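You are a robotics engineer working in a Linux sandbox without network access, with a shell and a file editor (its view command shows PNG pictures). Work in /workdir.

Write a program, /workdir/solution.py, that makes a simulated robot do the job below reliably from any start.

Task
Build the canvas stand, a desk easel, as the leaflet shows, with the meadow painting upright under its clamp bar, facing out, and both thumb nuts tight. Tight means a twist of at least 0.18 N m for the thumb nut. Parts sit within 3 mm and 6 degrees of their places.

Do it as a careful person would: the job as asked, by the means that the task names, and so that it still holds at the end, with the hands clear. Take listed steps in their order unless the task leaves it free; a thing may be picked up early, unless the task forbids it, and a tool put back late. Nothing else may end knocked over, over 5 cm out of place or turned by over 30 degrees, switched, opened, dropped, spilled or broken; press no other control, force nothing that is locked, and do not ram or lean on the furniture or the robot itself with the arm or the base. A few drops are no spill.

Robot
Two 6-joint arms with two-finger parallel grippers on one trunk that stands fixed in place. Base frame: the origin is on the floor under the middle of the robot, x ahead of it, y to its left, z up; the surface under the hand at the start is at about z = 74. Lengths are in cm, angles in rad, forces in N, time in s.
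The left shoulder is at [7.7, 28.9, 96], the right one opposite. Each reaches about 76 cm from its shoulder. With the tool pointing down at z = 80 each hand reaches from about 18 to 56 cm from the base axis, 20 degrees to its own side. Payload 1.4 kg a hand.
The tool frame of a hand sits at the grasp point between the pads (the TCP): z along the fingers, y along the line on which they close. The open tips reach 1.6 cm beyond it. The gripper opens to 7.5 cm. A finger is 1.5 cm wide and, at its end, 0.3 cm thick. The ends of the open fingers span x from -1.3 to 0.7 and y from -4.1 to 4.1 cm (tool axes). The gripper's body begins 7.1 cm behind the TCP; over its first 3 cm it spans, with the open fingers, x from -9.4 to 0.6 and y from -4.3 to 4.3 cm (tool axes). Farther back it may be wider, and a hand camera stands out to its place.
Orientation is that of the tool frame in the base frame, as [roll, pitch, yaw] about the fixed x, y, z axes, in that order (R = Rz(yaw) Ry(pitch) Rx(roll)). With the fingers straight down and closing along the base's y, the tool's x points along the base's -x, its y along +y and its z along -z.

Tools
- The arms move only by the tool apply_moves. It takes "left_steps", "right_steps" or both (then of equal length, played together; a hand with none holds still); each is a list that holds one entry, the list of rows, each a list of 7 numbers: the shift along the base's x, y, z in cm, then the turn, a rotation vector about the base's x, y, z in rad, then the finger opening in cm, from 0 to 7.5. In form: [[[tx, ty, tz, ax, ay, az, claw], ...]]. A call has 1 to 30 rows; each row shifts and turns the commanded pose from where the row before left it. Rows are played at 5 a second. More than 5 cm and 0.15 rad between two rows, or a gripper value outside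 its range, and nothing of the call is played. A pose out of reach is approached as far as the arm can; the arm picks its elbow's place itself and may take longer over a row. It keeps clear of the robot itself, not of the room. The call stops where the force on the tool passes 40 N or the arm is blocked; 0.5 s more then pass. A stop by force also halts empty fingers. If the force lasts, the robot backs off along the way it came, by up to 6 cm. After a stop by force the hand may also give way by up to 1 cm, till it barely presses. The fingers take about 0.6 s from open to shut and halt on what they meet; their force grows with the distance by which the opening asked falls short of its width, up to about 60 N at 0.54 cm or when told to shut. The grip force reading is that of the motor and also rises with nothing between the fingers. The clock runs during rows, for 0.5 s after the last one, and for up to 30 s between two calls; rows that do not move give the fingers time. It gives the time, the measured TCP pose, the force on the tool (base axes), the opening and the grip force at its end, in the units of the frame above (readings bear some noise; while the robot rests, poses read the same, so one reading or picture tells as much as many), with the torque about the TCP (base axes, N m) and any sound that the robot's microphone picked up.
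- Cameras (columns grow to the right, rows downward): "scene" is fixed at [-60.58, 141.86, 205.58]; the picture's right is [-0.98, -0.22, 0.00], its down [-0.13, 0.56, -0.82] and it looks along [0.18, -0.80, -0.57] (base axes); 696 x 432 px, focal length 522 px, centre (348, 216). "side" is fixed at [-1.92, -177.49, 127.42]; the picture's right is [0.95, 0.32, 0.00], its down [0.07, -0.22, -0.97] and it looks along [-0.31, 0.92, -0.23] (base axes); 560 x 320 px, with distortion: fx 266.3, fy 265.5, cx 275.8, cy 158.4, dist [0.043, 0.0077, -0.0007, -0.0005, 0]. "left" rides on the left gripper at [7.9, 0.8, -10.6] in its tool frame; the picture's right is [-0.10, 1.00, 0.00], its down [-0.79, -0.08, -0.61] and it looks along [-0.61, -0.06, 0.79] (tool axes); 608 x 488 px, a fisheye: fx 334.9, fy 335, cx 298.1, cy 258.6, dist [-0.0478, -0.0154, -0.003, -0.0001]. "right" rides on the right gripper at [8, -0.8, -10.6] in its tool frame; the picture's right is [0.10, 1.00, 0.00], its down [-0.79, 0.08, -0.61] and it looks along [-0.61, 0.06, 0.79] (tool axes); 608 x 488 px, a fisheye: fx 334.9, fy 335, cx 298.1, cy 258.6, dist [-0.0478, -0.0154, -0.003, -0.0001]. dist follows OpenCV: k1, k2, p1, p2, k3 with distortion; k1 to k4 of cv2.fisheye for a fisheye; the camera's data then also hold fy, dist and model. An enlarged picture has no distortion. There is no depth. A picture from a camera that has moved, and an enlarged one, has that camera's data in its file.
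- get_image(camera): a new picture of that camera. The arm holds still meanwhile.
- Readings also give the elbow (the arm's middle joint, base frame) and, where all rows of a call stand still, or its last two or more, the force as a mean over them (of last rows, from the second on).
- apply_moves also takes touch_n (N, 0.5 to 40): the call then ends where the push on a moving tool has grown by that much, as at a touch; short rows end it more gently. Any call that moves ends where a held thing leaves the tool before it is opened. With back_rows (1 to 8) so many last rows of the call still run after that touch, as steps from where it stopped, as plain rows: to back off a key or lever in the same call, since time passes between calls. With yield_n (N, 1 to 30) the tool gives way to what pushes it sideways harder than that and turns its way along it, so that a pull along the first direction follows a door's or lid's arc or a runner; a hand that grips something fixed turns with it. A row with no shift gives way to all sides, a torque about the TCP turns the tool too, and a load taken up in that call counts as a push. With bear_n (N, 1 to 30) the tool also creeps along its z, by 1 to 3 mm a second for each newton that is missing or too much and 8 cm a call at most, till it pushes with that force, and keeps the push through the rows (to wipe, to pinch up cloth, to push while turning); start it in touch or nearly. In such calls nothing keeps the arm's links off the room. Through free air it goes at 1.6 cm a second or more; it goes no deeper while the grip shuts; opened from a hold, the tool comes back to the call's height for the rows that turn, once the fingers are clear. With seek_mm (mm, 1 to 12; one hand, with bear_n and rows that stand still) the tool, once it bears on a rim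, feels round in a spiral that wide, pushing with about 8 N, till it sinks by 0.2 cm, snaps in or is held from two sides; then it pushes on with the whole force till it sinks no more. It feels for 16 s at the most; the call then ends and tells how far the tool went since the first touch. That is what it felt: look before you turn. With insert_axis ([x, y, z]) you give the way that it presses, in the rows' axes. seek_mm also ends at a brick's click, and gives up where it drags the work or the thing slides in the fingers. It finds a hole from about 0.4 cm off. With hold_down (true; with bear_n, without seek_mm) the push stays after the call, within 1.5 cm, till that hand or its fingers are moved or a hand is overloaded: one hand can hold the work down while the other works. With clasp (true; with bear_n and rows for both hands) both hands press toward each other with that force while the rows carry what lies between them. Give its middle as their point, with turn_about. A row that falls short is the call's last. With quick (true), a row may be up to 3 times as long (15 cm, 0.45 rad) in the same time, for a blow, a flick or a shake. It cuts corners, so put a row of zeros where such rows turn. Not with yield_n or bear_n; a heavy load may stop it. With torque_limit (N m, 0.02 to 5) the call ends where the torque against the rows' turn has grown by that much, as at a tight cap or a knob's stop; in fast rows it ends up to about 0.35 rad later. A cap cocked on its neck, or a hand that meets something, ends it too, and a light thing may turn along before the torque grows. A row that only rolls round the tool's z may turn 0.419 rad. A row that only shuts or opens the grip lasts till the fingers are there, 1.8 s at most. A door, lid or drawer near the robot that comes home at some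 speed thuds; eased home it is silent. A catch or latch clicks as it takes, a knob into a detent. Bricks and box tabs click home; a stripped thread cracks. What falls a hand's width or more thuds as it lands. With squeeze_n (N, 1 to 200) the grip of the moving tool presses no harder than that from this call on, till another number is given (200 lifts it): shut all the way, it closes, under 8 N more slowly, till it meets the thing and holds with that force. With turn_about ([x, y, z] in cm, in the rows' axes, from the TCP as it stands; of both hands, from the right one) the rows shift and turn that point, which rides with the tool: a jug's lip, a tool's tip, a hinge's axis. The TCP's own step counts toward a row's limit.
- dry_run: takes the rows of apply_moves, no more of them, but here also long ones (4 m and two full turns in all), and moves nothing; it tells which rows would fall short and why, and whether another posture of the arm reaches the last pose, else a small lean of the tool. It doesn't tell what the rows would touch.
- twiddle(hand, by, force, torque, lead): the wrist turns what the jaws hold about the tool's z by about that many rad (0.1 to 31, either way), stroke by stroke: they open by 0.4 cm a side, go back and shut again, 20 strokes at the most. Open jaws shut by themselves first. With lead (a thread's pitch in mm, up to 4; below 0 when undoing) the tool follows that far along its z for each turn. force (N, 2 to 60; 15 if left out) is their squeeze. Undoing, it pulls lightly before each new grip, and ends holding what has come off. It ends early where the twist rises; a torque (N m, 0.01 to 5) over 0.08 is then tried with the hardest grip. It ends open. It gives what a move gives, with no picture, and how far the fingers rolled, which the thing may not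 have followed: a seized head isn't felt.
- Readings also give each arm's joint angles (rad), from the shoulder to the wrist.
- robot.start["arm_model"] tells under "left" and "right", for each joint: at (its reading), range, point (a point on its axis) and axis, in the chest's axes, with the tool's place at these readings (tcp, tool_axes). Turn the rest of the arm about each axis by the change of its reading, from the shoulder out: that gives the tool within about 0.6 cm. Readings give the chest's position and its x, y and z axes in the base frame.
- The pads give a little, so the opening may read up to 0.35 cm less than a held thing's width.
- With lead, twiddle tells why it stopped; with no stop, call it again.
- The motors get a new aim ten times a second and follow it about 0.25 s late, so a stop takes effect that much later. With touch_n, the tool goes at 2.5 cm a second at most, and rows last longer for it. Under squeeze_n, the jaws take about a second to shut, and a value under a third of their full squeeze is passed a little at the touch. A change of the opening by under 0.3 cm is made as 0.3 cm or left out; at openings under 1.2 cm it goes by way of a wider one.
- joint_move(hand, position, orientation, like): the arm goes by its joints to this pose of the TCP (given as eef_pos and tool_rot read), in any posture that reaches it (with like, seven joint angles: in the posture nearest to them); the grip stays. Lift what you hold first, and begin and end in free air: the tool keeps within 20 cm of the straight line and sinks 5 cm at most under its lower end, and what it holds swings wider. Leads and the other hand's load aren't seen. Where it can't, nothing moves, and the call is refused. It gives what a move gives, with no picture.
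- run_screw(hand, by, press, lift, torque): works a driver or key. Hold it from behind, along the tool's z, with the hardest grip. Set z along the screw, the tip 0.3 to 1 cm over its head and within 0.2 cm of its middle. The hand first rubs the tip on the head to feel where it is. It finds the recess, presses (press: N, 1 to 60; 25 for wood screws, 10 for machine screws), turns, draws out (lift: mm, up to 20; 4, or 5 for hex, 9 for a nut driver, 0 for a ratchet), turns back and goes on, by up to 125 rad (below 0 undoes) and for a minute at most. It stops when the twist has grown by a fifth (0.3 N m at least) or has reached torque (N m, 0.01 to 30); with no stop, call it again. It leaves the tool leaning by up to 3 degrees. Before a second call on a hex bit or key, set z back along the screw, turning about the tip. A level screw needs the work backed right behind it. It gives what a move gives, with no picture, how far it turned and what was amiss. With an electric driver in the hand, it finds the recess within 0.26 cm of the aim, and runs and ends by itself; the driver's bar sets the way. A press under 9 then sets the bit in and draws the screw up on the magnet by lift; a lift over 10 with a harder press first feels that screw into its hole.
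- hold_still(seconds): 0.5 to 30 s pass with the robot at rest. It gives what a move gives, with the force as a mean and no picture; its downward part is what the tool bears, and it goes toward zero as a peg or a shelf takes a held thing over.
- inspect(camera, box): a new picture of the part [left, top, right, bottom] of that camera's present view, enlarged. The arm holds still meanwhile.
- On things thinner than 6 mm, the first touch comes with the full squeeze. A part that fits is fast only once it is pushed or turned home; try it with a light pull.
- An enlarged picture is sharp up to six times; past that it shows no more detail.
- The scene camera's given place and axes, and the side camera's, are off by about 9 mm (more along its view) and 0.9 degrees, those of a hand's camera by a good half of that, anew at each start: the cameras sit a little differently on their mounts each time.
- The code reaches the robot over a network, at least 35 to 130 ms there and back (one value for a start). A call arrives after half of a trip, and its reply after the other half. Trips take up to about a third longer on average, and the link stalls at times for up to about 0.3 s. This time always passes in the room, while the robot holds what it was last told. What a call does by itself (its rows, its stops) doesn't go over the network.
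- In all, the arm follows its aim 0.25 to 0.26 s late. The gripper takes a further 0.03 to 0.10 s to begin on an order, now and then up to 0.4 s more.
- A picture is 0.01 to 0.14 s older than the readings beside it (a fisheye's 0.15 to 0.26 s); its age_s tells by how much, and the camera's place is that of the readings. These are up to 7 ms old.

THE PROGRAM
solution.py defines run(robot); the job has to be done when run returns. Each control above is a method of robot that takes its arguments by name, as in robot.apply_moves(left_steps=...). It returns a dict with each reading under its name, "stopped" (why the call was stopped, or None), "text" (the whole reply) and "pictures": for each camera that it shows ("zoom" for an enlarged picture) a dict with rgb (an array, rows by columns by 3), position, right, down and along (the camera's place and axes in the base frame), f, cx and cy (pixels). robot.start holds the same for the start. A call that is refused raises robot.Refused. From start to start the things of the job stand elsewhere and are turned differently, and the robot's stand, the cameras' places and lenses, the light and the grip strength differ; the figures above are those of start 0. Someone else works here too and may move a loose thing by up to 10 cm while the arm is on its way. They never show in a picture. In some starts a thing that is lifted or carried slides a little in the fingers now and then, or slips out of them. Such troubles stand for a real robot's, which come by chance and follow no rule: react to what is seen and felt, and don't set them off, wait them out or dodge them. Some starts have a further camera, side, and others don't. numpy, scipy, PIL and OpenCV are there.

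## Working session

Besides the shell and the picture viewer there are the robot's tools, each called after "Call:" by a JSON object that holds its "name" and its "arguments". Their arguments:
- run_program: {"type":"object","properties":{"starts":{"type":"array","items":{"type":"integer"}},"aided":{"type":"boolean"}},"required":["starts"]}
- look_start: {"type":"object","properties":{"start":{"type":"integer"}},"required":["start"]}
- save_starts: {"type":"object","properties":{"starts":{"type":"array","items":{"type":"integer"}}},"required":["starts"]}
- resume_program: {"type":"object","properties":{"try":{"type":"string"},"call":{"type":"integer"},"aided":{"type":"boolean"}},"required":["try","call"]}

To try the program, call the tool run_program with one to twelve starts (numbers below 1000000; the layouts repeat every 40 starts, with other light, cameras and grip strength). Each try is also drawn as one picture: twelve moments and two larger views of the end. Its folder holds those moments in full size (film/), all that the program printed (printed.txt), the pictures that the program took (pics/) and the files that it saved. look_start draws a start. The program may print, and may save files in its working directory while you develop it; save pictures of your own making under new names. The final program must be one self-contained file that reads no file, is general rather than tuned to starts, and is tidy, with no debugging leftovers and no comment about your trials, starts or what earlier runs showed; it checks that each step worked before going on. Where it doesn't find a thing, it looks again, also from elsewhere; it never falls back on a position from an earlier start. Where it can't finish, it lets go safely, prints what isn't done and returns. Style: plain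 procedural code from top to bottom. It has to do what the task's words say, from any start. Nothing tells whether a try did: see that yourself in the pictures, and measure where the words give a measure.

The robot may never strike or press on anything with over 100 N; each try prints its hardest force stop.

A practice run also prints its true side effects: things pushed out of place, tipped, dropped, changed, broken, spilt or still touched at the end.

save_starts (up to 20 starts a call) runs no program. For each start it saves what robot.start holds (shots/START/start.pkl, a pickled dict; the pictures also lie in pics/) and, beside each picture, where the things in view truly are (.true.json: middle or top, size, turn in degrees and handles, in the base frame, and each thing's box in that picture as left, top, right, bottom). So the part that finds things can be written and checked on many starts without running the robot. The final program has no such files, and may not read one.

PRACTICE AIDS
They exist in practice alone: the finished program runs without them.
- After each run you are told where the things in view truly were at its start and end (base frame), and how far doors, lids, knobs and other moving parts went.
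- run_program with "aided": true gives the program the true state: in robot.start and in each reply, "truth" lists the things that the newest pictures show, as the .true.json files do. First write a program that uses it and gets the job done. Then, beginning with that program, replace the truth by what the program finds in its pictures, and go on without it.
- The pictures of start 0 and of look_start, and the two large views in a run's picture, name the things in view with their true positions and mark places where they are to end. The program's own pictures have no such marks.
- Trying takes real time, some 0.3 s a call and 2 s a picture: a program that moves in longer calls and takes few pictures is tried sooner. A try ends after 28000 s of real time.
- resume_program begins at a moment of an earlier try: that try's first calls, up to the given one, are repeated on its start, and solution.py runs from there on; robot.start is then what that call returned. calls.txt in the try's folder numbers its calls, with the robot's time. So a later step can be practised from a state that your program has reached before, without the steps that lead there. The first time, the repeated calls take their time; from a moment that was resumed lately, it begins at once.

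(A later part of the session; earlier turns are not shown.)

```bash
cd /workdir && cat src/3_arms.py src/4_estimate.py
```

```text
# ------------------------------------------------------------------------------------ the arms

JOINT_AXES = (2, 1, 1, 1, 2, 0)
LINKS = (EYE, at(2, 0, 0), at(0, 0, 26.4) @ turn(1, -PI / 2), at(24.5, 0, 6), at(7.4, 0, 0), EYE)
FLANGE = at(16.63, 0, -4.4) @ turn(1, PI / 2)
UPPER_ARM, FOREARM, ELBOW_BEND = 26.4, np.hypot(24.5, 6), np.arctan2(6, 24.5)
JOINT_LOW = np.array([-2.0, -1.536, 0.035, -1.536, -1.536, -2.059])
JOINT_HIGH = np.array([2.0, 2.059, 3.054, 1.536, 1.536, 2.059])


def arm_frames(root, joints):
    """The frames of the six joints and of the tool."""
    frames, T = [], root
    for k, axis in enumerate(JOINT_AXES):
        T = T @ LINKS[k] @ turn(axis, joints[..., k])
        frames.append(T)
    return frames + [T @ FLANGE]


def arm_joints(root, T):
    """Joint angles for tool poses, and how far the wrist stays short of a stretched arm."""
    T = inv(root) @ T @ inv(FLANGE)
    wrist = T[..., :3, 3]
    yaw = np.arctan2(wrist[..., 1], wrist[..., 0])
    A = turn(2, -yaw) @ T
    pitch = np.arctan2(-A[..., 2, 0], A[..., 0, 0])
    out = A[..., 0, 3] - 2 - 7.4 * np.cos(pitch)
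    up = wrist[..., 2] + 7.4 * np.sin(pitch)
    span = np.hypot(out, up)
    bend = np.arccos(np.clip((span ** 2 - UPPER_ARM ** 2 - FOREARM ** 2) / (2 * UPPER_ARM * FOREARM), -1, 1))
    shoulder = np.arctan2(out, up) - np.arctan2(FOREARM * np.sin(bend), UPPER_ARM + FOREARM * np.cos(bend))
    elbow = bend + ELBOW_BEND
    joints = [yaw, shoulder, elbow, pitch - shoulder - elbow + PI / 2,
              np.arcsin(np.clip(A[..., 1, 0], -1, 1)), np.arctan2(-A[..., 1, 2], A[..., 1, 1])]
    return np.stack(joints, -1), UPPER_ARM + FOREARM - span


def read_joints(reply, hand):
    q, s = reply[hand + "_joint angles"], -SIDE[hand]
    return np.array([s * q[0], q[1], q[3], q[4], s * (PI / 2 - q[5]), s * q[6]])


def hand_balls():
    """Balls (centre, radius, finger side) that fill the gripper, in the tool's axes."""
    balls = []
    for z, back, radius in ((1.42, -1.1, 0.17), (0.6, -1.6, 0.24), (-0.3, -2.2, 0.33), (-1.3, -3.1, 0.45),
                            (-2.5, -4.2, 0.63), (-3.7, -5.4, 0.85), (-5.0, -6.9, 1.1), (-6.6, -9.9, 1.25)):
        for x, side in zip(*grid(np.linspace(back + radius, 0.6 - radius, 3 if z > 0 else 4), (-1, 1))):
            balls.append((x, side * radius, z, radius, side))
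    balls += [(x, y, -8.2, 1.3, 0) for x, y in zip(*grid(np.linspace(-8.2, -0.6, 4), np.linspace(-4, 4, 4)))]
    balls += [(-0.3, y, -7.1, 0.8, 0) for y in np.linspace(-3, 3, 6)] + [(-4.4, 0, z, 3.2, 0) for z in (-11.5, -15)]
    balls += [(x, 0, -12, 0.7, 0) for x in (0, 1.5, 3, 4.5, 6)] + [(8.4, 0, -11.3, 1.9, 0)]
    return np.array(balls)


HAND_BALLS = hand_balls()
PAD = np.array([-0.35, 0, 0.9])  # the middle of the pads' tips
ARM_BALLS = ((1, 0, 0, 4.5), (1, 0, 7, 3.8), (1, 0, 14, 4.0), (1, 0, 18, 4.0), (1, 0, 22, 4.2), (2, 0, 0, 5.0),
             (2, 4, 1, 4.3), (2, 4, 6, 3.8), (2, 9, 4, 4.5), (2, 14, 5, 4.0), (2, 19, 6, 3.5), (3, 0, 0, 4.0),
             (3, 4, 4, 3.5), (4, 0, 0, 3.3), (4, 0, 4.5, 3.3), (4, 0, 8, 3.3))  # joint, x, z, radius
BALL_RADII = np.r_[HAND_BALLS[:, 3], [ball[3] for ball in ARM_BALLS]]


def gripper_points(opening):
    return HAND_BALLS[:, :3] + np.multiply.outer(np.asarray(opening) / 2, HAND_BALLS[:, 4:] * Y)


def true_frames(hand, joints):
    """The frames of an arm at true joint angles, with the errors of its root and its flange."""
    frames = arm_frames(true_root(hand), joints)
    return frames[:-1] + [frames[-1] @ nudge(S.x[ARM_SLOT[hand]][12:18])]


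def ball_centres(hand, joints, opening):
    """Where the balls of a whole arm are at these true joint angles."""
    frames = true_frames(hand, joints)
    links = [placed(frames[k], np.array([[x, 0, z]], float)) for k, x, z, _ in ARM_BALLS]
    return np.concatenate([placed(frames[-1], gripper_points(opening))] + links, -2)


# ------------------------------------------------------------------------------------ what is where
# One Kalman filter holds the errors of both arms and the poses of all things.  An arm has six rows of
# six: joint offsets, errors of its root and its flange, sag under weight, camera mount, passing drift.

ARM_SLOT = {"left": slice(0, 36), "right": slice(36, 72)}
SLOT = {name: slice(72 + 6 * k, 78 + 6 * k) for k, name in enumerate(KINDS)}
STATE = 72 + 6 * len(KINDS)
DRIFT = np.array([0.0015, 0.0015, 0.002, 0.003, 0.003, 0.003])
SAG = np.array([0, 0.5, 0.7, 9, 6, 0]) * 1e-4
ARM_SPREAD = np.r_[[0.04] * 6, [0.015] * 3, [0.4] * 3, [0.01] * 3, [0.15] * 3,
                   0, 1e-4, 1.5e-4, 5e-4, 5e-4, 8e-4, [0.008] * 3, 0.3, 0.35, 0.6, DRIFT]


def spread(angles, shifts, axes=EYE):
    """Covariance of a pose from its spreads about and along the given axes."""
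    A = np.kron(np.eye(2), axes[:3, :3])
    return A @ np.diag(np.r_[np.broadcast_to(angles, 3), np.broadcast_to(shifts, 3)] ** 2) @ A.T


def shifted(covariance, T):
    """A covariance given in the axes of T, in the axes that T is given in."""
    return adjoint(T) @ covariance @ adjoint(T).T


def table_spread(T, angle, shift):
    """Covariance, in its own axes, of a thing that lies on the table."""
    return spread((0.002, 0.002, angle), (shift, shift, 0.02), inv(T))


def note_joints(hand, joints):
    """Take a new joint reading; the drift fades as the arm moves."""
    arm = S.arm[hand]
    change = np.abs(joints - arm.joints).max()
    keep = np.exp(-change / 0.15) * (0.85 if change > 0 else 1)
    drift = np.arange(STATE)[ARM_SLOT[hand]][30:]
    S.x[drift] *= keep
    S.P[drift] *= keep
    S.P[:, drift] *= keep
    S.P[drift, drift] += (1 - keep ** 2) * DRIFT ** 2
    frames = arm_frames(arm.root, joints)
    masses = ((2, frames[2][:3, 3]), (3, frames[3][:3, 3]), (6, (frames[6] @ at(-3, 0, -12))[:3, 3]))
    arm.joints = joints
    arm.lever = np.array([sum(np.cross(place - frames[k][:3, 3], -Z) @ frames[k][:3, axis]
                              for link, place in masses if link > k) for k, axis in enumerate(JOINT_AXES)])


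def true_root(hand):
    return S.arm[hand].root @ nudge(S.x[ARM_SLOT[hand]][6:12])


def true_joints(hand, x=None):
    offsets, _, _, sag, _, drift = (S.x if x is None else x)[ARM_SLOT[hand]].reshape(6, 6)
    return S.arm[hand].joints + offsets + (SAG + sag) * S.arm[hand].lever + drift


def chain(name, x):
    """World pose of a hand or thing in state x, and how it shifts and turns with that state."""
    if name == "table":
        return EYE, np.zeros((6, STATE))
    if name in HANDS:
        errors = x[ARM_SLOT[name]].reshape(6, 6)
        root = S.arm[name].root @ nudge(errors[1])
        frames = arm_frames(root, true_joints(name, x))
        T = frames[-1] @ nudge(errors[2])
        axes = np.stack([adjoint(F)[:, axis] for F, axis in zip(frames, JOINT_AXES)], 1)
        J = np.zeros((6, STATE))
        J[:, ARM_SLOT[name]] = np.hstack([axes, adjoint(root), adjoint(T), axes * S.arm[name].lever,
                                          np.zeros((6, 6)), axes])
        return T, J
    thing = S.things[name]
    T, J = chain(thing.parent, x)
    T = T @ thing.pose @ nudge(x[SLOT[name]])
    J[:, SLOT[name]] += adjoint(T)
    return T, J


def camera_chain(hand, x):
    T, J = chain(hand, x)
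    mount = np.arange(STATE)[ARM_SLOT[hand]][24:30]
    T = T @ S.arm[hand].mount @ nudge(x[mount])
    J[:, mount] += adjoint(T)
    return T, J


def where(name):
    return chain(name, S.x)[0]


def form_of(name):
    return SHAPES[KINDS.get(name, "fingers")]


def middle_of(name):
    return placed(where(name), form_of(name).middle[None])[0]


def put(name, parent, T, covariance):
    """Start the belief about a thing anew: it is at world pose T and moves with its parent."""
    S.things[name] = SimpleNamespace(parent=parent, pose=inv(where(parent)) @ T, firm=False, trust=2)
    slot = SLOT[name]
    S.x[slot] = S.P[slot] = S.P[:, slot] = 0
    S.P[slot, slot] = covariance


def loosen(name, covariance):
    S.P[SLOT[name], SLOT[name]] += covariance
    S.things[name].firm = False


def retwin(name, twin):
    """Describe a symmetric thing by another of its equal poses."""
    S.things[name].pose = S.things[name].pose @ twin
    A, slot = adjoint(inv(twin)), SLOT[name]
    S.P[slot] = A @ S.P[slot]
    S.P[:, slot] = S.P[:, slot] @ A.T


def forget(name):
    S.last_seen[name] = middle_of(name)
    del S.things[name]


def commit(x, P):
    S.x, S.P = x.copy(), (P + P.T) / 2
    for name, thing in S.things.items():
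        thing.pose = thing.pose @ nudge(S.x[SLOT[name]])
        S.x[SLOT[name]] = 0


def children(parent):
    return [name for name, thing in S.things.items() if thing.parent == parent]
```

```bash
cd /workdir && cat src/5_vision.py
```

```text
# ------------------------------------------------------------------------------------ pictures

GOOD = 0.45  # a thing counts as seen when this share of its outline is found
OPPONENTS = np.array([[0.2, 0.3, 0.1], [1.0, -1.0, 0.0], [0.4, 0.4, -0.8]], np.float32)


def project(lens, points):
    x, y, z = np.moveaxis(points, -1, 0)
    if lens.get("model") == "fisheye":
        off = np.hypot(x, y) + 1e-9
        angle = np.minimum(np.arctan2(off, z), 1.45)
        gain = angle * np.polyval([*lens["dist"][::-1], 1], angle * angle) / off
    else:
        gain = 1 / np.maximum(z, 1e-3)
    return np.stack([lens["f"] * gain * x + lens["cx"], lens.get("fy", lens["f"]) * gain * y + lens["cy"]], -1) - 0.5


def rays(lens, pixels):
    """Directions, in the camera's axes, of the pixels of a fisheye picture."""
    flat = (pixels + 0.5 - (lens["cx"], lens["cy"])) / lens["f"]
    angle = length(flat)
    for _ in range(8):
        angle = np.minimum(length(flat) / np.polyval([*lens["dist"][::-1], 1], angle * angle), 1.45)
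    return np.concatenate([np.sin(angle)[..., None] * unit(flat), np.cos(angle)[..., None]], -1)


def sample(image, pixels):
    u, v = np.moveaxis(pixels.astype(np.float32), -1, 0)
    return cv2.remap(image, u, v, cv2.INTER_LINEAR, borderMode=cv2.BORDER_REPLICATE)


def cell(pic, pixels):
    """Row and column of the pixels, held inside the picture."""
    rows, columns = pic.cover.shape
    return (np.clip(pixels[..., 1] + 0.5, 0, rows - 1).astype(int),
            np.clip(pixels[..., 0] + 0.5, 0, columns - 1).astype(int))


def robot_cover(lens, camera):
    """For each pixel the distance from which on the robot or the picture's border hides things."""
    rows, columns = lens["rgb"].shape[:2]
    cover = np.full((rows, columns), 1e3, np.float32)
    centres = np.vstack([ball_centres(h, true_joints(h), S.arm[h].opening) for h in HANDS])
    centres, radii = placed(inv(camera), centres), np.tile(BALL_RADII, 2) + 0.3
    spots = project(lens, centres)
    sizes = length(project(lens, centres + radii[:, None] * unit(np.cross(centres, Z + 0.01 * X))) - spots)
    for k in np.argsort(-length(centres)):
        if centres[k, 2] > radii[k] and np.abs(spots[k]).max() < 5000:
            cv2.circle(cover, tuple(spots[k].astype(int)), int(min(sizes[k], 3000)),
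                       float(length(centres[k]) - radii[k] / 2), -1)
    cv2.rectangle(cover, (0, 0), (columns - 1, rows - 1), 0, 6)
    if lens.get("model") == "fisheye":
        v, u = np.ogrid[:rows, :columns]
        cover[np.hypot(u - lens["cx"], v - lens["cy"]) > 0.95 * lens["f"]] = 0
    return cover


def table_grey(lens, camera, tones):
    """The commonest colour where the middle of the table must be."""
    x, y = grid(np.arange(38, 62, 0.5), np.arange(-45, 45, 0.5))
    pixels = project(lens, placed(inv(camera), np.stack([x, y, TABLE_Z + 0 * x], -1)))
    pixels = pixels[(np.abs(pixels - (304, 160)) < (270, 150)).all(1)]
    found = sample(tones, pixels[None])[0]
    found = found[found[:, 0] > np.percentile(found[:, 0], 25)][::3]
    alike = length(found[:, None, 1:] - found[None, :, 1:]) < 0.07
    plain = np.exp(-(found[:, 2] / 0.6) ** 2)
    return np.median(found[alike[np.argmax(alike.sum(1) * plain)]], 0)


def prepare(hand, lens):
    """A picture with all that the searches and fits need of it."""
    arm, camera = S.arm[hand], camera_chain(hand, S.x)[0]
    zoom = 1.0 if lens.get("model") == "fisheye" else float(np.clip(lens["f"] / 335, 1, 2.5))
    rgb = lens["rgb"].astype(np.float32)
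    logs = np.log(cv2.GaussianBlur(rgb, (0, 0), 1.0 * zoom) + 6)
    tones = np.dstack([logs[..., 1], logs[..., 0] - logs[..., 1], logs[..., 1] - logs[..., 2]])
    if arm.grey is None:
        arm.grey = table_grey(lens, camera, tones)
    tones -= arm.grey
    odds = np.stack([np.exp(-0.5 * (((tones - np.float32(mean)) / np.float32(width)) ** 2).sum(-1))
                     for mean, width in COLOURS.values()])
    odds /= odds.sum(0) + 0.004
    ridge = tones[..., 0] - cv2.GaussianBlur(tones[..., 0], (0, 0), 5 * zoom)
    pale = np.clip(ridge / 0.12, 0, 1) * (odds[0] + odds[CLASSES.index("paper")])
    balance = np.exp([-arm.grey[1], 0, arm.grey[2]]).astype(np.float32)
    return SimpleNamespace(hand=hand, lens=lens, zoom=zoom, cover=robot_cover(lens, camera),
                           odds=np.concatenate([odds, pale[None], np.full_like(pale, 0.5)[None]]),
                           image=(cv2.GaussianBlur(rgb, (0, 0), 0.6 * zoom) * balance) @ OPPONENTS.T)


def outline(form, T, pick):
    """For poses T in the camera's axes: which edge samples show, whether on the silhouette, and their
    places and outward directions in the thing's axes."""
    view = unit(inv(T)[:, None, :3, 3] - form.centre[pick])
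    first, second = dot(view, form.face[pick]) > 0, dot(view, form.other[pick]) > 0
    pose, k = np.nonzero((first != second) | (first & (form.radius[pick] < 0.2) & (len(T) == 1)))
    rim, view, k = (first != second)[pose, k], view[pose, k], pick[k]
    across = unit(np.cross(form.tangent[k], view))
    across *= np.sign(dot(across, form.out[k]) + 1e-9)[:, None]
    points = form.centre[k] + form.radius[k, None] * np.where(rim[:, None], across, form.out[k])
    return pose, k, rim, points, across


def contrast(pic, form, T, stride=1):
    """How well each pose lays the thing's silhouette on a patch of its colour, and the samples in view."""
    pose, k, rim, points, across = outline(form, T, np.nonzero(form.colour < len(CLASSES) - 1)[0][::stride])
    pose, k, points, across = pose[rim], k[rim], points[rim], across[rim] * length(form.out[k[rim]])[:, None]
    R = T[pose, :3, :3]
    points, across = (R @ points[..., None])[..., 0] + T[pose, :3, 3], (R @ across[..., None])[..., 0]
    inner, outer = cell(pic, project(pic.lens, points - 0.22 * across)), cell(pic, project(pic.lens, points + 0.45 * across))
    shown = (np.minimum(pic.cover[inner], pic.cover[outer]) > length(points)) & (points[:, 2] > 0)
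    colour = form.colour[k]
    value = pic.odds[(colour, *inner)] * (1 - pic.odds[(colour, *outer)]) * (0.6 + 0.4 * pic.odds[(0, *outer)])
    count = np.bincount(pose, shown, len(T))
    return np.bincount(pose, value * shown, len(T)) / (count + 0.3 * (np.bincount(pose, None, len(T)) - count) + 1), count


def scenery(x):
    """All solids of the known things, in the world."""
    names = list(S.things)
    return (np.concatenate([chain(n, x)[0] @ form_of(n).poses for n in names]),
            np.concatenate([form_of(n).half - 0.3 * form_of(n).corner[:, None] * (1, 1, 0) for n in names]))


def hidden(solids, eye, points):
    """Which points lie behind a solid, seen from the eye."""
    poses, half = inv(solids[0]), np.maximum(solids[1][:, None] - 0.06, 0.01)
    start = placed(poses, eye[None])
    way = placed(poses, points) - start + 1e-9
    near, far = (-half - start) / way, (half - start) / way
    enter, leave = np.minimum(near, far).max(-1), np.maximum(near, far).min(-1)
    return ((enter < leave) & (enter < 1) & (leave > 0)).any(0)


def find_edges(pic, name, x, span, solids):
    """Look across each visible edge sample for the edge in the picture, up to span pixels off."""
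    form, T, camera = form_of(name), chain(name, x)[0], camera_chain(pic.hand, x)[0]
    pick = np.nonzero((length(form.out) < 1.1) & ((name in KINDS) | (form.colour < len(CLASSES) - 1)))[0]
    _, k, rim, points, across = outline(form, (inv(camera) @ T)[None], pick)
    seen = placed(inv(camera) @ T, points)
    pixels = project(pic.lens, seen)
    shown = (seen[:, 2] > 1) & (length(seen) > 7.5)
    if name in KINDS:
        shown &= pic.cover[cell(pic, pixels)] > length(seen)
        shown[shown] = ~hidden(solids, camera[:3, 3], placed(T, (points + 0.05 * across)[shown]))
    if (shown & rim).sum() < 6:
        return None
    share = shown[rim].mean()
    k, rim, points, across, seen, pixels = (a[shown] for a in (k, rim, points, across, seen, pixels))
    along = unit(project(pic.lens, seen + 0.01 * rotated(inv(camera) @ T, form.tangent[k])) - pixels)
    normal = along[:, ::-1] * (1, -1)
    normal *= np.sign(dot(normal, project(pic.lens, seen + 0.01 * rotated(inv(camera) @ T, across)) - pixels))[:, None]
    offsets = np.arange(-span - 1, span + 1.1, 0.5)
    track = pixels[:, None] + pic.zoom * offsets[:, None] * normal[:, None]
    profile = sum(sample(pic.image, track + pic.zoom * aside * along[:, None]) for aside in (-1.5, 0, 1.5)) / 3
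    slope = length(profile[:, 2:] - profile[:, :-2]) / (profile[..., :1].mean(1) + 15)
    colour, reach = form.colour[k, None], 2 * pic.zoom * normal[:, None]
    agree = pic.odds[(colour, *cell(pic, track - reach))] * (1 - 0.7 * pic.odds[(colour, *cell(pic, track + reach))])
    agree = np.where(rim[:, None], agree, 0.3)[:, 2:-2]
    peak = (slope[:, 1:-1] >= slope[:, 2:]) & (slope[:, 1:-1] > slope[:, :-2])
    score = peak * np.sqrt(slope[:, 1:-1]) * (0.25 + agree) * np.exp(-(offsets[2:-2] / span) ** 2)
    best, each = score.argmax(1), np.arange(len(k))
    before, top, after = (slope[each, best + d] for d in range(3))
    offset = offsets[best + 2] + 0.25 * (before - after) / np.minimum(before - 2 * top + after, -1e-9)
    weight = peak[each, best] * np.clip((top - 0.02) / 0.05, 0, 1) * np.where(rim, 1, 0.4)
    return SimpleNamespace(k=k, rim=rim, points=points, normal=normal, weight=weight, agree=agree[each, best],
                           target=pixels + pic.zoom * offset[:, None] * normal, offset=offset, shown=share)


def relative_chain(pic, name, x):
    """A thing's pose in the camera's axes, and its step in its own axes for a change of the state."""
    T, J = chain(name, x)
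    camera, K = camera_chain(pic.hand, x)
    return inv(camera) @ T, adjoint(inv(T)) @ (J - K)


def edge_information(pic, T, edges, softness, middle):
    """Normal equations of one thing's edge misfits for a step of that thing."""
    pixels = project(pic.lens, placed(T, edges.points))
    slopes = np.stack([dot(project(pic.lens, placed(T, edges.points + 1e-3 * e)) - pixels, edges.normal) / 1e-3
                       for e in np.eye(3)], 1)
    A, misfit = np.hstack([np.cross(edges.points, slopes), slopes]), dot(edges.target - pixels, edges.normal)
    noise = np.hypot(0.7 * pic.zoom, 0.04 * length(slopes))
    weight = edges.weight / noise ** 2 / (1 + (misfit / (softness * noise)) ** 2) ** 2
    info, pull = A.T @ (A * weight[:, None]), A.T @ (weight * misfit)
    blunt = np.linalg.inv(np.eye(6) + info @ shifted(spread(0.002, 0.02), at(*middle)))
    return blunt @ info, blunt @ pull


def fit(pic, names, x, spans=(7, 5, 3, 2, 2)):
    """Adjust the state so that the things' edges lie on the picture's.  Returns the state, its
    covariance, and for each thing in view the share of its silhouette that was found."""
    P, found = S.P, {}
    for span in spans:
        solids = scenery(x) if S.things else None
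        found = {name: find_edges(pic, name, x, span, solids) for name in names}
        found = {name: edges for name, edges in found.items() if edges is not None}
        for softness in (0.8 * span, 0.4 * span + 0.7) if found else ():
            H, info, pull = [], np.zeros((6 * len(found),) * 2), []
            for k, (name, edges) in enumerate(found.items()):
                T, J = relative_chain(pic, name, x)
                info[6 * k:6 * k + 6, 6 * k:6 * k + 6], b = edge_information(pic, T, edges, softness, form_of(name).middle)
                H.append(J)
                pull.append(b)
            H = np.vstack(H)
            gain = S.P @ H.T @ np.linalg.inv(np.eye(len(H)) + info @ H @ S.P @ H.T)
            step = S.x - x + gain @ (np.concatenate(pull) + info @ H @ (x - S.x))
            x = x + step / max(1, np.abs((H @ step).reshape(-1, 6) / (0.1, 0.1, 0.1, 2, 2, 2)).max())
            P = S.P - gain @ info @ H @ S.P
    return x, P, {name: support(edges) for name, edges in found.items()}


def support(edges):
    good = (np.abs(edges.offset) < 1.3) * edges.weight * np.clip(edges.agree / 0.15, 0, 1)
    return good[edges.rim].sum() / (edges.rim.sum() + 2)


def explore(pic, names, P, x):
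    """Random search, within the covariance P, for the state that best lays the things on their colours."""
    values, axes = np.linalg.eigh(P)
    root = (axes * np.sqrt(np.maximum(values, 0))).T
    chains = [(form_of(name), *relative_chain(pic, name, x)) for name in names]
    elite = np.zeros((1, STATE))
    for scale in (1.3, 0.6, 0.3, 0.15, 0.07):
        trials = elite[S.random.integers(len(elite), size=700)] + scale * S.random.normal(size=(700, STATE)) @ root
        trials = np.vstack([elite, trials])
        score = 0
        for form, T, J in chains:
            poses = nudge(trials @ (adjoint(T) @ J).T) @ T if len(names) > 1 else T @ nudge(trials @ J.T)
            score = score + contrast(pic, form, poses, 3 if len(names) > 1 else 1)[0] * np.sqrt(form.reach)
        elite = trials[np.argsort(-score)[:int(2 + 10 * scale)]]
    return x + elite[0]


def doubt(pic, name, P):
    """By how many pixels the thing may be off in the picture."""
    T, J = relative_chain(pic, name, S.x)
    form = form_of(name)
    points = form.skin[::7]
    G = np.concatenate([-skew(points), np.tile(np.eye(3), (len(points), 1, 1))], -1) @ J
    return 335 * np.mean(np.sqrt(dot(G @ P, G).sum(-1)) / length(placed(T, points)))


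def shown_share(pic, name):
    """The share of a thing's outline that should show in the picture."""
    edges = find_edges(pic, name, S.x, 2, scenery(S.x))
    return 0 if edges is None else edges.shown


def track(pic, names):
    """Fit some things together and take over what those with enough support tell."""
    start = S.x
    x, P, shares = fit(pic, names, start)
    if names and sum(shares.values()) < 0.85 * len(names) and np.median([doubt(pic, name, S.P) for name in names]) > 4.5:
        guess = explore(pic, names, S.P, S.x)
        other = fit(pic, names, guess)
        if sum(other[2].values()) > sum(shares.values()) + 0.03 * len(names):
            start, (x, P, shares) = guess, other
    good = [name for name in shares if shares[name] > GOOD]
    if good and len(good) < len(shares):
        x, P, _ = fit(pic, good, start)
    if good:
        commit(x, P)
    for name in good:
        S.things[name].firm = True
    return shares


def slack(name):
    """Covariance of what may have happened to a thing unseen."""
    if S.things[name].parent in HANDS:
        return shifted(spread((0.01, 0.15, 0.01), (0.5, 0.03, 0.5)), inv(S.things[name].pose) @ at(*PAD))
    return table_spread(where(name), 0.12, 1.0)


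def pooled(shares, sizes):
    """The support of several things taken as one."""
    return sum(shares.get(name, 0) * size for name, size in sizes.items()) / sum(sizes.values())


def regain(pic, name, sizes):
    """Look for a thing, with what it carries, in a wider range round its place; only a clear find is kept."""
    before, laden = deepcopy((S.x, S.P, S.things)), bool(children(name))
    loosen(name, slack(name) * min(1 + laden * (2 - S.things[name].trust), 5) ** 2)
    shares = track(pic, list(sizes))
    if pooled(shares, sizes) > (0.55 if len(sizes) > 2 else 0.65):
        return shares
    S.x, S.P, S.things = before
    return {}


def absorb(pic):
    """Bring the belief in line with a picture.  Returns the support of each thing that should show."""
    due = {name: find_edges(pic, name, S.x, 2, scenery(S.x)) for name in S.things}
    groups = {name: {part: due[part].rim.sum() for part in [name] + children(name) if due[part]}
              for name in S.things if S.things[name].parent != "base"}
    shares = track(pic, [part for name, group in groups.items() if S.things[name].firm for part in group])
    for name, group in groups.items():
        if group and not S.things[name].firm:
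            shares.update(track(pic, list(group)))
        if name in shares and S.things[name].parent != OTHER[pic.hand]:
            if pooled(shares, group) < GOOD and (due[name].shown > 0.35 or sum(group.values()) > 120):
                shares.update(regain(pic, name, group))
            shares[name] = max(shares.get(name, 0), pooled(shares, group))
    return shares


def claimed(pic, names):
    """Mask of the pixels that these things fill."""
    mask, camera = np.zeros(pic.cover.shape, np.uint8), inv(camera_chain(pic.hand, S.x)[0])
    for name in names:
        form = form_of(name)
        for T, half in zip(camera @ where(name) @ form.poses, form.half):
            cuts = [np.linspace(-h, h, int(h / 4) + 2) for h in half + 0.1]
            for a, b, c in zip(*grid(*(range(len(cut) - 1) for cut in cuts))):
                corners = placed(T, np.stack(grid(cuts[0][a:a + 2], cuts[1][b:b + 2], cuts[2][c:c + 2]), -1))
                if corners[:, 2].min() > 1:
                    cv2.fillConvexPoly(mask, cv2.convexHull(project(pic.lens, corners).astype(np.int32)), 1)
    return mask > 0


def likeliest(pic, name, ways):
    """Score and pose on the table that best suit a thing which may lie anywhere in the picture."""
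    form, camera = form_of(name), camera_chain(pic.hand, S.x)[0]
    colour = np.bincount(form.colour[form.colour < len(CLASSES) - 1]).argmax()
    taken = claimed(pic, set(S.things) - {name, *children(name)})
    pixels = np.argwhere((pic.odds[colour] > 0.5) & (pic.cover > 100) & ~taken)[:, ::-1]
    if len(pixels) < 10:
        return 0, None
    count = min(30000, 40 * len(pixels))
    sight = rotated(camera, rays(pic.lens, pixels[S.random.integers(len(pixels), size=count)].astype(float)))
    yaw = S.random.uniform(-PI, PI, count)
    poses = turn(2, yaw / 5 - PI / 2 if name == "leaflet" else yaw) @ np.array(form.lies)[S.random.choice(ways, count)]
    poses[:, 2, 3] += REST_FLOOR * (name == "painting" and len(ways) == 1)
    anchors = (form.centre - 0.25 * form.out)[form.colour == colour]
    anchors = anchors[S.random.integers(len(anchors), size=(2, count))]
    anchors = anchors[0] + (anchors[1] - anchors[0]) * S.random.uniform(0, name not in ("cup", "painting"), (count, 1))
    anchors = placed(poses, anchors[:, None])[:, 0]
    spots = camera[:3, 3] + sight * ((anchors[:, 2] - camera[2, 3]) / np.minimum(sight[:, 2], -1e-3))[:, None] - anchors
    poses = (at(spots[:, 0], spots[:, 1]) @ poses)[(np.abs(spots[:, :2] - (55, 0)) < (40, 70)).all(1)]
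    for keep, stride, jitter in ((150, 3, 0), (40, 2, 0.08), (20, 2, 0.04), (10, 1, 0.02), (1, 1, 0.01)):
        if not len(poses):
            return 0, None
        if jitter:
            poses = np.repeat(poses, 1500 // len(poses), 0)
            dx, dy, yaw = jitter * S.random.normal(size=(3, len(poses))) * (np.arange(len(poses)) % 10 > 0)
            middles = at(*placed(poses, form.middle[None])[:, 0].T)
            poses = middles @ at(dx * (2 + form.reach), dy * (2 + form.reach)) @ turn(2, yaw) @ inv(middles) @ poses
        score = contrast(pic, form, inv(camera) @ poses, stride)[0]
        score *= ~taken[cell(pic, project(pic.lens, placed(inv(camera) @ poses, form.middle[None])[:, 0]))]
        order = np.argsort(-score)[:keep]
        poses, score = poses[order], score[order]
    return score[0], poses[0]


def settle(pic, name, T):
    """Fit a thing on the table, and its look-alike turn, from a rough pose; keep the better if it is good."""
    form, before, best = form_of(name), (S.x.copy(), S.P.copy(), dict(S.things)), None
    for guess in [T] + ([T @ form.flip] if form.flip is not None else []):
        put(name, "table", guess, table_spread(guess, 0.5, 10))
        x, P, shares = fit(pic, [name], S.x, (9, 7, 5, 3, 3, 2, 2))
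        share = shares.get(name, 0) * (form.reach > 4 or shown_share(pic, name) > 0.7)
        if best is None or share > best[0]:
            best = (share, x, P, S.things[name])
    S.x, S.P, S.things = before
    if best[0] > 0.55:
        S.things[name] = best[3]
        best[3].firm, best[3].trust = True, 0
        commit(*best[1:3])
    return best[0]


def discover(pic, name, any_way=False):
    """Search the whole picture for a thing on the table."""
    score, T = likeliest(pic, name, range(len(form_of(name).lies) if any_way else 1))
    share = settle(pic, name, T) if score > 0.25 else 0
    return score, share
```

```bash
cd /workdir && cat src/6_planning.py src/6b_grips.py
```

```text
# ------------------------------------------------------------------------------------ reach and room

TRUNK = shape([box(at(3, 0, 82), (28, 87, 10), None), box(at(-5, 0, 100), (10, 10, 120), None),
               box(at(6, 30, 94), (11, 11, 16), None), box(at(6, -30, 94), (11, 11, 16), None),
               box(at(65, 76, 88), (60, 16, 28), None), box(at(65, -76, 88), (60, 16, 28), None)])
BALL_SLACK = np.r_[0.3 * (HAND_BALLS[:, 4] == 0), [0.8] * len(ARM_BALLS)]
FLOOR_CREDIT = np.r_[0.15 * (HAND_BALLS[:, 2] > 0), [0] * len(ARM_BALLS)]  # fingertips may go nearer to the table
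OUTER_BALLS = np.r_[np.arange(len(HAND_BALLS)), np.arange(2, len(ARM_BALLS)) + len(HAND_BALLS)]
HORIZON = 4.0
HOME = {hand: np.array([0.55 * SIDE[hand], -0.55, 1.95, 1.25, 0, 0]) for hand in HANDS}


def reach(hand, T):
    """True joint angles for tool poses, and the room (about in rad) that is left to the arm's limits."""
    offsets, _, flange = S.x[ARM_SLOT[hand]].reshape(6, 6)[:3]
    joints, stretch = arm_joints(true_root(hand), T @ inv(nudge(flange)))
    read = joints - offsets
    return joints, np.minimum(np.minimum(read - JOINT_LOW, JOINT_HIGH - read).min(-1), stretch / 5)


def layout(*without):
    """Shapes and world poses of the things that lie or stand about."""
    return [(form_of(name), where(name)) for name, thing in S.things.items()
            if name not in without and thing.parent not in (*HANDS, *without)]


def stand_before(name, site):
    """Shapes and world poses of the stand at a site, as it is when this part's turn comes."""
    earlier = list(SEATS)[:list(SEATS).index(name)] if name in SEATS else []
    return [(form_of("base"), site)] + [(form_of(part), site @ SEATS[part][0]) for part in earlier]


def gap_to(form, T, points, radii=0.0):
    """How far balls stay from a thing, up to the horizon."""
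    radii, gaps = np.broadcast_to(radii, points.shape[:-1]), np.full(points.shape[:-1], HORIZON)
    near = length(points - placed(T, form.middle[None])) < form.reach + HORIZON + radii
    gaps[near] = np.minimum(depth_to(T @ form.poses, form.half, form.corner, points[near]).min(0) - radii[near], HORIZON)
    return gaps.min(-1)


def arm_gap(hand, joints, opening, world):
    """How far an arm stays from the table, the trunk and the things."""
    centres, radii = ball_centres(hand, joints, opening)[..., OUTER_BALLS, :], (BALL_RADII + BALL_SLACK)[OUTER_BALLS]
    as_read = arm_frames(S.arm[hand].root, joints - S.x[ARM_SLOT[hand]][:6])[-1]  # the robot's own guard goes by this
    gaps = [(centres[..., 2] - TABLE_Z - radii + FLOOR_CREDIT[OUTER_BALLS]).min(-1), gap_to(TRUNK, EYE, centres, radii),
            gap_to(TRUNK, EYE, placed(as_read, gripper_points(opening)), HAND_BALLS[:, 3] + 0.5)]
    return np.minimum.reduce(gaps + [gap_to(form, T, centres, radii) for form, T in world])


def thing_gap(name, poses, world):
    """How far a thing in each of these poses stays from the trunk and the other things."""
    form = form_of(name)
    skin = placed(poses, form.skin[::2])
    gaps = gap_to(TRUNK, EYE, skin)
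    for other, T in world:
        near = length(placed(poses, form.middle[None]) - placed(T, other.middle[None]))[..., 0] \
            < form.reach + other.reach + HORIZON
        if near.any():
            theirs = placed(inv(poses[near]) @ T, other.skin[::3])
            gaps[near] = np.minimum.reduce([gaps[near], gap_to(other, T, skin[near]), gap_to(form, EYE, theirs)])
    return gaps


def bulk(hand, joints, load=True):
    """An arm and what it holds as balls: centres and radii."""
    centres = [ball_centres(hand, joints, S.arm[hand].opening)]
    for name in children(hand) if load else ():
        centres.append(placed(true_frames(hand, joints)[-1] @ S.things[name].pose, form_of(name).skin[::6]))
    centres = np.concatenate(centres, -2)
    return centres, np.r_[BALL_RADII, np.zeros(centres.shape[-2] - len(BALL_RADII))]


def balls_gap(mine, my_radii, theirs, their_radii):
    squares = dot(mine, mine)[..., None] + dot(theirs, theirs)[..., None, :] - 2 * mine @ np.swapaxes(theirs, -1, -2)
    return ((np.sqrt(np.maximum(squares, 0)) - their_radii).min(-1) - my_radii).min(-1)


def mutual_gap(hand, joints, others):
    """How far an arm stays from the other arm in any of the given postures."""
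    mine = bulk(hand, joints)
    return np.minimum.reduce([balls_gap(*mine, *bulk(OTHER[hand], other)) for other in np.atleast_2d(others)])


def travel_gap(hand, joints, world):
    """The least gap of an arm with its load in these postures."""
    gaps = np.minimum(arm_gap(hand, joints, S.arm[hand].opening, world),
                      mutual_gap(hand, joints, true_joints(OTHER[hand])) - 2)
    for name in children(hand):
        poses = true_frames(hand, joints)[-1] @ S.things[name].pose
        skin = placed(poses, form_of(name).skin[::3])
        links = ball_centres(hand, joints, 0)[..., len(HAND_BALLS):len(HAND_BALLS) + 11, :]
        gaps = np.minimum.reduce([gaps, thing_gap(name, poses, world), skin[..., 2].min(-1) - TABLE_Z,
                                  length(skin[..., None, :] - links[..., None, :, :]).min((-1, -2)) - 4.5])
    return gaps


def route(hand, goal, margin=2.5):
    """Joint waypoints from where the arm is to the goal, clear of everything; None if none is found."""
    world, start = layout(), true_joints(hand)
    ends = travel_gap(hand, np.array([start, goal]), world)

    def free(a, b):
        way = np.linspace(a, b, int(np.abs(b - a).max() / 0.025) + 2)
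        need = np.minimum.reduce([margin + 0 * way[:, 0], ends[0] - 0.3 + 6 * np.abs(way - start).max(1),
                                  ends[1] - 0.3 + 6 * np.abs(way - goal).max(1)])
        return all((travel_gap(hand, way[part], world) >= need[part]).all()
                   for part in (slice(2, None, 5), slice(None)) if len(way[part]))

    def effort(a, b):
        return length((a - b) * (1.5, 1.5, 1.2, 0.7, 0.7, 0.5))

    if free(start, goal):
        return np.array([goal])
    count = 500
    vias = start + S.random.uniform(0, 1, (count, 1)) * (goal - start) + S.random.uniform(0, 1, (count, 1)) * (
        S.random.normal(size=(count, 6)) * 0.6 - (0, 0.7, 0, 0, 0, 0))
    vias = np.clip(vias, JOINT_LOW + 0.2 + (0, 0.4, 0.5, 0, 0, 0), JOINT_HIGH - 0.2)
    vias = vias[travel_gap(hand, vias, world) > margin + 0.5]
    onward, backward = [], []
    for via in vias[np.argsort(effort(start, vias) + effort(vias, goal))][:150:2]:
        reached, reaches = free(start, via), free(via, goal)
        if reached and reaches:
            return np.array([via, goal])
        onward += [via] * reached
        backward += [via] * reaches
    pairs = sorted(((a, b) for a in onward for b in backward), key=lambda pair: effort(*pair))
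    for a, b in pairs[:40]:
        if free(a, b):
            return np.array([a, b, goal])
    return None


# ------------------------------------------------------------------------------------ grips

HAND_GAP = 2.5
PLAY, RELEASE = 1.8, 1.2  # the fingers open this much wider than a thing, to take it and to leave it
SQUEEZE = {"nut": 30, "cup": 15, "painting": 30}
ALL_ROUND = np.arange(24) * PI / 12
FROM_ABOVE = PI + np.arange(8) * PI / 18


def grips_across(axis, width, anchors, angles=ALL_ROUND, aside=PAD[0]):
    """Tool poses that close along one axis of a thing, with the pads' tips at the anchors."""
    k, angle, spin = grid(range(len(anchors[0])), angles, (0, PI))
    across = (turn(2, -PI / 2), EYE, turn(0, PI / 2))[axis]
    poses = at(*np.array(anchors)[:, k]) @ across @ turn(1, angle) @ turn(2, spin) @ at(-aside, 0, -PAD[2])
    return poses, np.full(len(poses), float(width))


def with_raised(form, poses, width):
    """Adds the same grips raised as far as the table demands, for each way the thing can lie."""
    T = np.array(form.lies)[:, None] @ poses
    height = placed(T, gripper_points(width + PLAY))[..., 2] - (BALL_RADII + BALL_SLACK - FLOOR_CREDIT)[:len(HAND_BALLS)]
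    lift = TABLE_Z + 0.45 - height.min(-1)
    keep = (np.abs(T[..., 2, 1]) < 0.1) & (lift > 0.05) & (lift < 1.3)
    raised = inv(np.array(form.lies))[:, None] @ at(z=lift) @ T
    return np.concatenate([poses, raised[keep]]), np.r_[width, np.broadcast_to(width, keep.shape)[keep]]


def grip_set(kind, weight, *groups):
    """All grips of a thing that give the pads enough hold, each with a cost for its weakness."""
    form, squeeze = SHAPES[kind], SQUEEZE.get(kind, 55)
    poses, width = with_raised(form, *(np.concatenate(parts) for parts in zip(*groups)))
    x, z = grid(np.arange(-1.1, 0.6, 0.2), np.arange(-1.1, 1.6, 0.2))
    pad = np.stack([x, 0 * x, z], -1)
    touch = np.ones((len(poses), len(pad)), bool)
    for side in (-1, 1):
        points = placed(poses @ at(y=side * (width / 2 - 0.15)), pad)
        touch &= depth_to(form.poses, form.half, form.corner, points).min(-2) < 0
    count = touch.sum(1) + 1e-9
    centre = touch @ pad / count[:, None]
    radius = (touch * length(pad - centre[:, None])).sum(1) / count + 1e-3
    lever = length((placed(inv(poses), form.middle[None])[:, 0] - centre) * (1, 0, 1))
    cost = 10 / count + weight * lever / (radius * squeeze)
    palm = gap_to(form, EYE, placed(poses, gripper_points(np.minimum(width + PLAY, 7.5))), HAND_BALLS[:, 3])
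    keep = (count > 15) & (cost < 1.8) & (palm > 0.6)
    return SimpleNamespace(pose=poses[keep], width=width[keep], cost=cost[keep], least=0.35,
                           number=np.arange(keep.sum()))


def bar_grips(kind, weight, places):
    form = SHAPES[kind]
    (_, wide, thick), (_, y, z) = 2 * form.half[0], form.poses[0][:3, 3]
    return grip_set(kind, weight, grips_across(1, wide, grid(places, [y], [z])), grips_across(2, thick, grid(places, [y], [z])))


def all_grips():
    socket_tops = placed(RISE, np.array([[-6, 0, -2.2], [6, 0, -2.2]])).T
    return {
        "base": grip_set("base", 4, grips_across(0, 3.6, socket_tops)),
        "upright": grip_set("upright", 0.25, grips_across(0, 2.0, grid([0], [0], (6, 8, 10.5))),
                            grips_across(0, 1.4, grid([0], [0], (14, 19))), grips_across(1, 1.2, grid([0], [0], (8, 15)))),
        "ledge": bar_grips("ledge", 1.0, (-8.8, -7.8, -4, 0, 4, 7.8, 8.8)),
        "back rail": bar_grips("back rail", 0.45, (0, 3.5, 5.5, 6.7)),
        "clamp bar": bar_grips("clamp bar", 0.8, (-6.7, -4, 0, 4, 6.7)),
        "head rail": bar_grips("head rail", 0.3, (0, 3.5, 6.7)),
        "nut": grip_set("nut", 0.3, grips_across(1, 2.6, grid([0], [0], [1.1]), FROM_ABOVE, 0),
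                        grips_across(1, 2.6, grid([0], [0], [0.9]), ALL_ROUND[:10:3], 0), grips_across(2, 1.4, grid([0], [0], [0.7]))),
        "cup": grip_set("cup", 0.3, grips_across(1, 3.7, grid([0], [0], (2.1, 3)), ALL_ROUND[:13]),
                        grips_across(2, 4.2, grid([0], [0], [2.1]))),
        "painting": grip_set("painting", 0.8, grips_across(1, 1.6, grid((-7, -3, 0, 3, 7), [0], (10.9, 11.7))),
                             grips_across(1, 1.6, grid((-7.5, 7.5), [0], (5.5, 8.5))), grips_across(1, 1.6, grid((-4, 4), [0], [1.6]))),
    }


GRIPS = all_grips()


def few(grips, extra, count=None):
    """A varied handful of the cheapest grips, with an extra cost added."""
    cost = grips.cost + extra
    k = np.argsort(cost + S.random.uniform(0, 0.6, len(cost)))[:np.isfinite(cost).sum()][:count]
    return SimpleNamespace(pose=grips.pose[k], width=grips.width[k], cost=cost[k], least=grips.least, number=grips.number[k])


def present_grip(name):
    """The grip that a hand has on a thing; it is judged less strictly than one that is only planned."""
    return SimpleNamespace(pose=inv(S.things[name].pose)[None], width=np.array([S.arm[S.things[name].parent].opening]),
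                           cost=np.zeros(1), least=0.02, number=np.zeros(1, int))


def backed(T, distance, upward=0.8):
    """Tool poses drawn back and up from a grip, in the plane of the fingers."""
    y, z = T[..., :3, 1], T[..., :3, 2]
    return at(*np.moveaxis(distance * unit(upward * (Z - y * y[..., 2:]) - z), -1, 0)) @ T


def path_cost(hand, poses, opening, world, least):
    """Cost of taking the tool through each column of poses; infinite where it cannot go.
    Without a world only the arm's reach is judged."""
    joints, room = reach(hand, poses)
    room = np.where(np.abs(np.diff(joints, axis=0)).max(0).max(-1) < 1.2, room.min(0), 0)
    cost = np.where(room > least / 6, 0.08 / np.maximum(room, 0.05), np.inf)
    for station in joints if world is not None else ():
        left = np.isfinite(cost)
        gap = arm_gap(hand, station[left], np.broadcast_to(np.minimum(opening, 7.5), cost.shape)[left], world)
        cost[left] += np.where(gap > least, 0.3 / len(joints) / np.maximum(gap, 0.3), np.inf)
    return cost


def table_cost(hand, name, T, world, grips):
    """Cost of picking up or putting down a thing at T, for each twin turn and grip."""
    poses = T[..., None, None, :, :] @ form_of(name).twins[:, None] @ grips.pose
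    cost = path_cost(hand, np.stack([poses, backed(poses, 5), at(z=4.5) @ poses]), grips.width + PLAY, world, grips.least)
    return cost + np.where(np.abs(poses[..., 2, 1]) < 0.15, 0, np.inf)


TIPS = np.arange(8) * 0.14


def tipping(T, grip, angle, share):
    """Tool poses that tip the painting, standing at T, toward the robot by an angle while the fingers close.
    The hand keeps its own tilt; the painting turns about the near edge of its rest until the two agree."""
    facing = np.sign(T[0, 1])
    hinge, pads = at(0, -3 * facing, -REST_FLOOR), at(*np.moveaxis(placed(grip, PAD[None])[..., 0, :], -1, 0))
    return (T @ hinge @ turn(0, facing * angle * share) @ inv(hinge)
            @ pads @ turn(0, facing * angle * (1 - share)) @ inv(pads) @ grip)


def tipping_cost(hand, T, world, grips):
    """Cost of taking the painting out of its rest, for each angle of tipping and grip."""
    first, last = (tipping(T, grips.pose, TIPS[:, None], share) for share in (0, 1))
    poses = np.stack([first, backed(first, 5), last, last @ inv(grips.pose) @ at(z=4.5) @ grips.pose])
    cost = path_cost(hand, poses, grips.width + PLAY + 3 * TIPS[:, None], world, grips.least)
    from_above = (grips.pose[:, 2, 2] < -0.8) & (grips.pose[:, 2, 3] > 11)
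    return cost + np.where(from_above | (TIPS[:, None] == 0), 2.5 * TIPS[:, None], np.inf)


def seat_path(name):
    """Poses, relative to its seat, that a part passes on its way there; the first is the seat itself."""
    entry = SEATS[name][1][0]
    if KINDS[name] == "nut":
        return at(z=[THREAD, THREAD, 1, 1.2, entry + 1]) @ turn(2, np.array([0, -0.9, 0, 0.9, 0]))
    return at(y=-2.5 * (name == "painting") * np.array([0, 0, 1]), z=[0, entry / 2, entry + 3])


def seat_cost(hand, name, base, world, grips):
    """Cost of mounting a part on the base, for each twin turn and grip."""
    path = (base @ SEATS[name][0] @ seat_path(name))[:, None, None] @ form_of(name).twins[:, None] @ grips.pose
    screwed = KINDS[name] == "nut"
    cost = path_cost(hand, np.concatenate([backed(path[:1], 2 if screwed else 5), path]), grips.width + RELEASE, world, grips.least)
    lever = np.abs(placed(grips.pose, PAD[None])[:, 0, 0]) * (name in BARS)
    unfit = (screwed & (grips.pose[:, 2, 2] > -0.99)) | (lever * (name == "head rail") > 4.5)
    return cost + np.where(unfit, np.inf, (0.15 + 0.15 * S.setbacks) * lever)


def hands_gap(mine, my_width, theirs, their_width):
    """About how far apart two hands stay with these grips, as one comes in and the other leaves."""
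    some = slice(len(HAND_BALLS) - 1, 0, -3)
    a, b = ([placed(poses @ at(z=back), gripper_points(width + PLAY)[..., some, :]) for back in (0, -5)]
            for poses, width in ((mine, my_width), (theirs, their_width)))
    return np.minimum.reduce([balls_gap(a[i], HAND_BALLS[some, 3], b[j], HAND_BALLS[some, 3])
                              for i, j in ((0, 0), (0, 1), (1, 0))]) - 0.5


def air_poses(name, count):
    """Random poses of a thing in the air between the arms."""
    poses = at(*S.random.uniform((26, -28, 88), (54, 28, 118), (count, 3)).T)
    poses[:, :3, :3] = Rotation.from_quat(S.random.normal(size=(count, 4))).as_matrix()
    return poses @ at(*-form_of(name).middle)


def pass_costs(name, giver, offered, asked):
    """Rough cost of passing a thing on, for each offered grip, twin turn and asked grip."""
    poses, theirs = air_poses(name, 1200), form_of(name).twins[:, None] @ asked.pose
    reached = np.array([reach(OTHER[giver], T @ theirs)[1] > 0.13 for T in poses[:, None, None]], np.float32)
    costs = np.full((len(offered.cost), *theirs.shape[:2]), np.inf)
    for k, (grip, width) in enumerate(zip(offered.pose, offered.width)):
        shared = reached[reach(giver, poses @ grip)[1] > 0.13].sum(0) + 1e-3
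        gap = hands_gap(grip, width, theirs, asked.width)
        costs[k] = np.where((gap > HAND_GAP) & (shared > 1), 1 / np.maximum(gap, 1) + 2 / np.sqrt(shared), np.inf)
    return costs + asked.cost


def plan_handover(name, giver, offered, asked):
    """Where in the air the other hand can take a thing over.  Returns the cost, the giver's grip number,
    the thing's pose, and the twin turn and grip number of the taker."""
    if not len(offered.cost) or not len(asked.cost):
        return (np.inf,)
    form, taker, world, poses = form_of(name), OTHER[giver], layout(name), air_poses(name, 4000)
    costs = pass_costs(name, giver, offered, asked) + offered.cost[:, None, None]
    order = np.argsort(costs + S.random.uniform(0, 0.7, costs.shape), None)[:min(20, np.isfinite(costs).sum())]
    if not len(order):
        return (np.inf,)
    a, twin, b = np.unravel_index(order, costs.shape)
    mine, theirs = (np.stack([grips, grips @ at(z=-5)]) for grips in (offered.pose[a], form.twins[twin] @ asked.pose[b]))
    total = costs[a, twin, b] + sum(path_cost(hand, poses[:, None] @ way[:, None], 0, None, 0.7)
                                    for hand, way in ((giver, mine), (taker, theirs)))
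    for p, k in zip(*np.unravel_index(np.argsort(total, None)[:min(150, np.isfinite(total).sum())], total.shape)):
        my_joints, their_joints = reach(giver, poses[p] @ mine[:, k])[0], reach(taker, poses[p] @ theirs[:, k])[0]
        my_opening, their_opening = offered.width[a[k]] + PLAY, asked.width[b[k]] + PLAY
        gaps = balls_gap(ball_centres(giver, my_joints[:, None], my_opening), BALL_RADII,
                         ball_centres(taker, their_joints, their_opening), BALL_RADII)
        if min(gaps.min(), arm_gap(giver, my_joints, my_opening, world).min(), arm_gap(taker, their_joints, their_opening, world).min(),
               thing_gap(name, poses[p][None], world)[0], placed(poses[p], form.skin)[:, 2].min() - TABLE_Z - 3) > HAND_GAP:
            return total[p, k], offered.number[a[k]], poses[p], twin[k], asked.number[b[k]]
    return (np.inf,)
```

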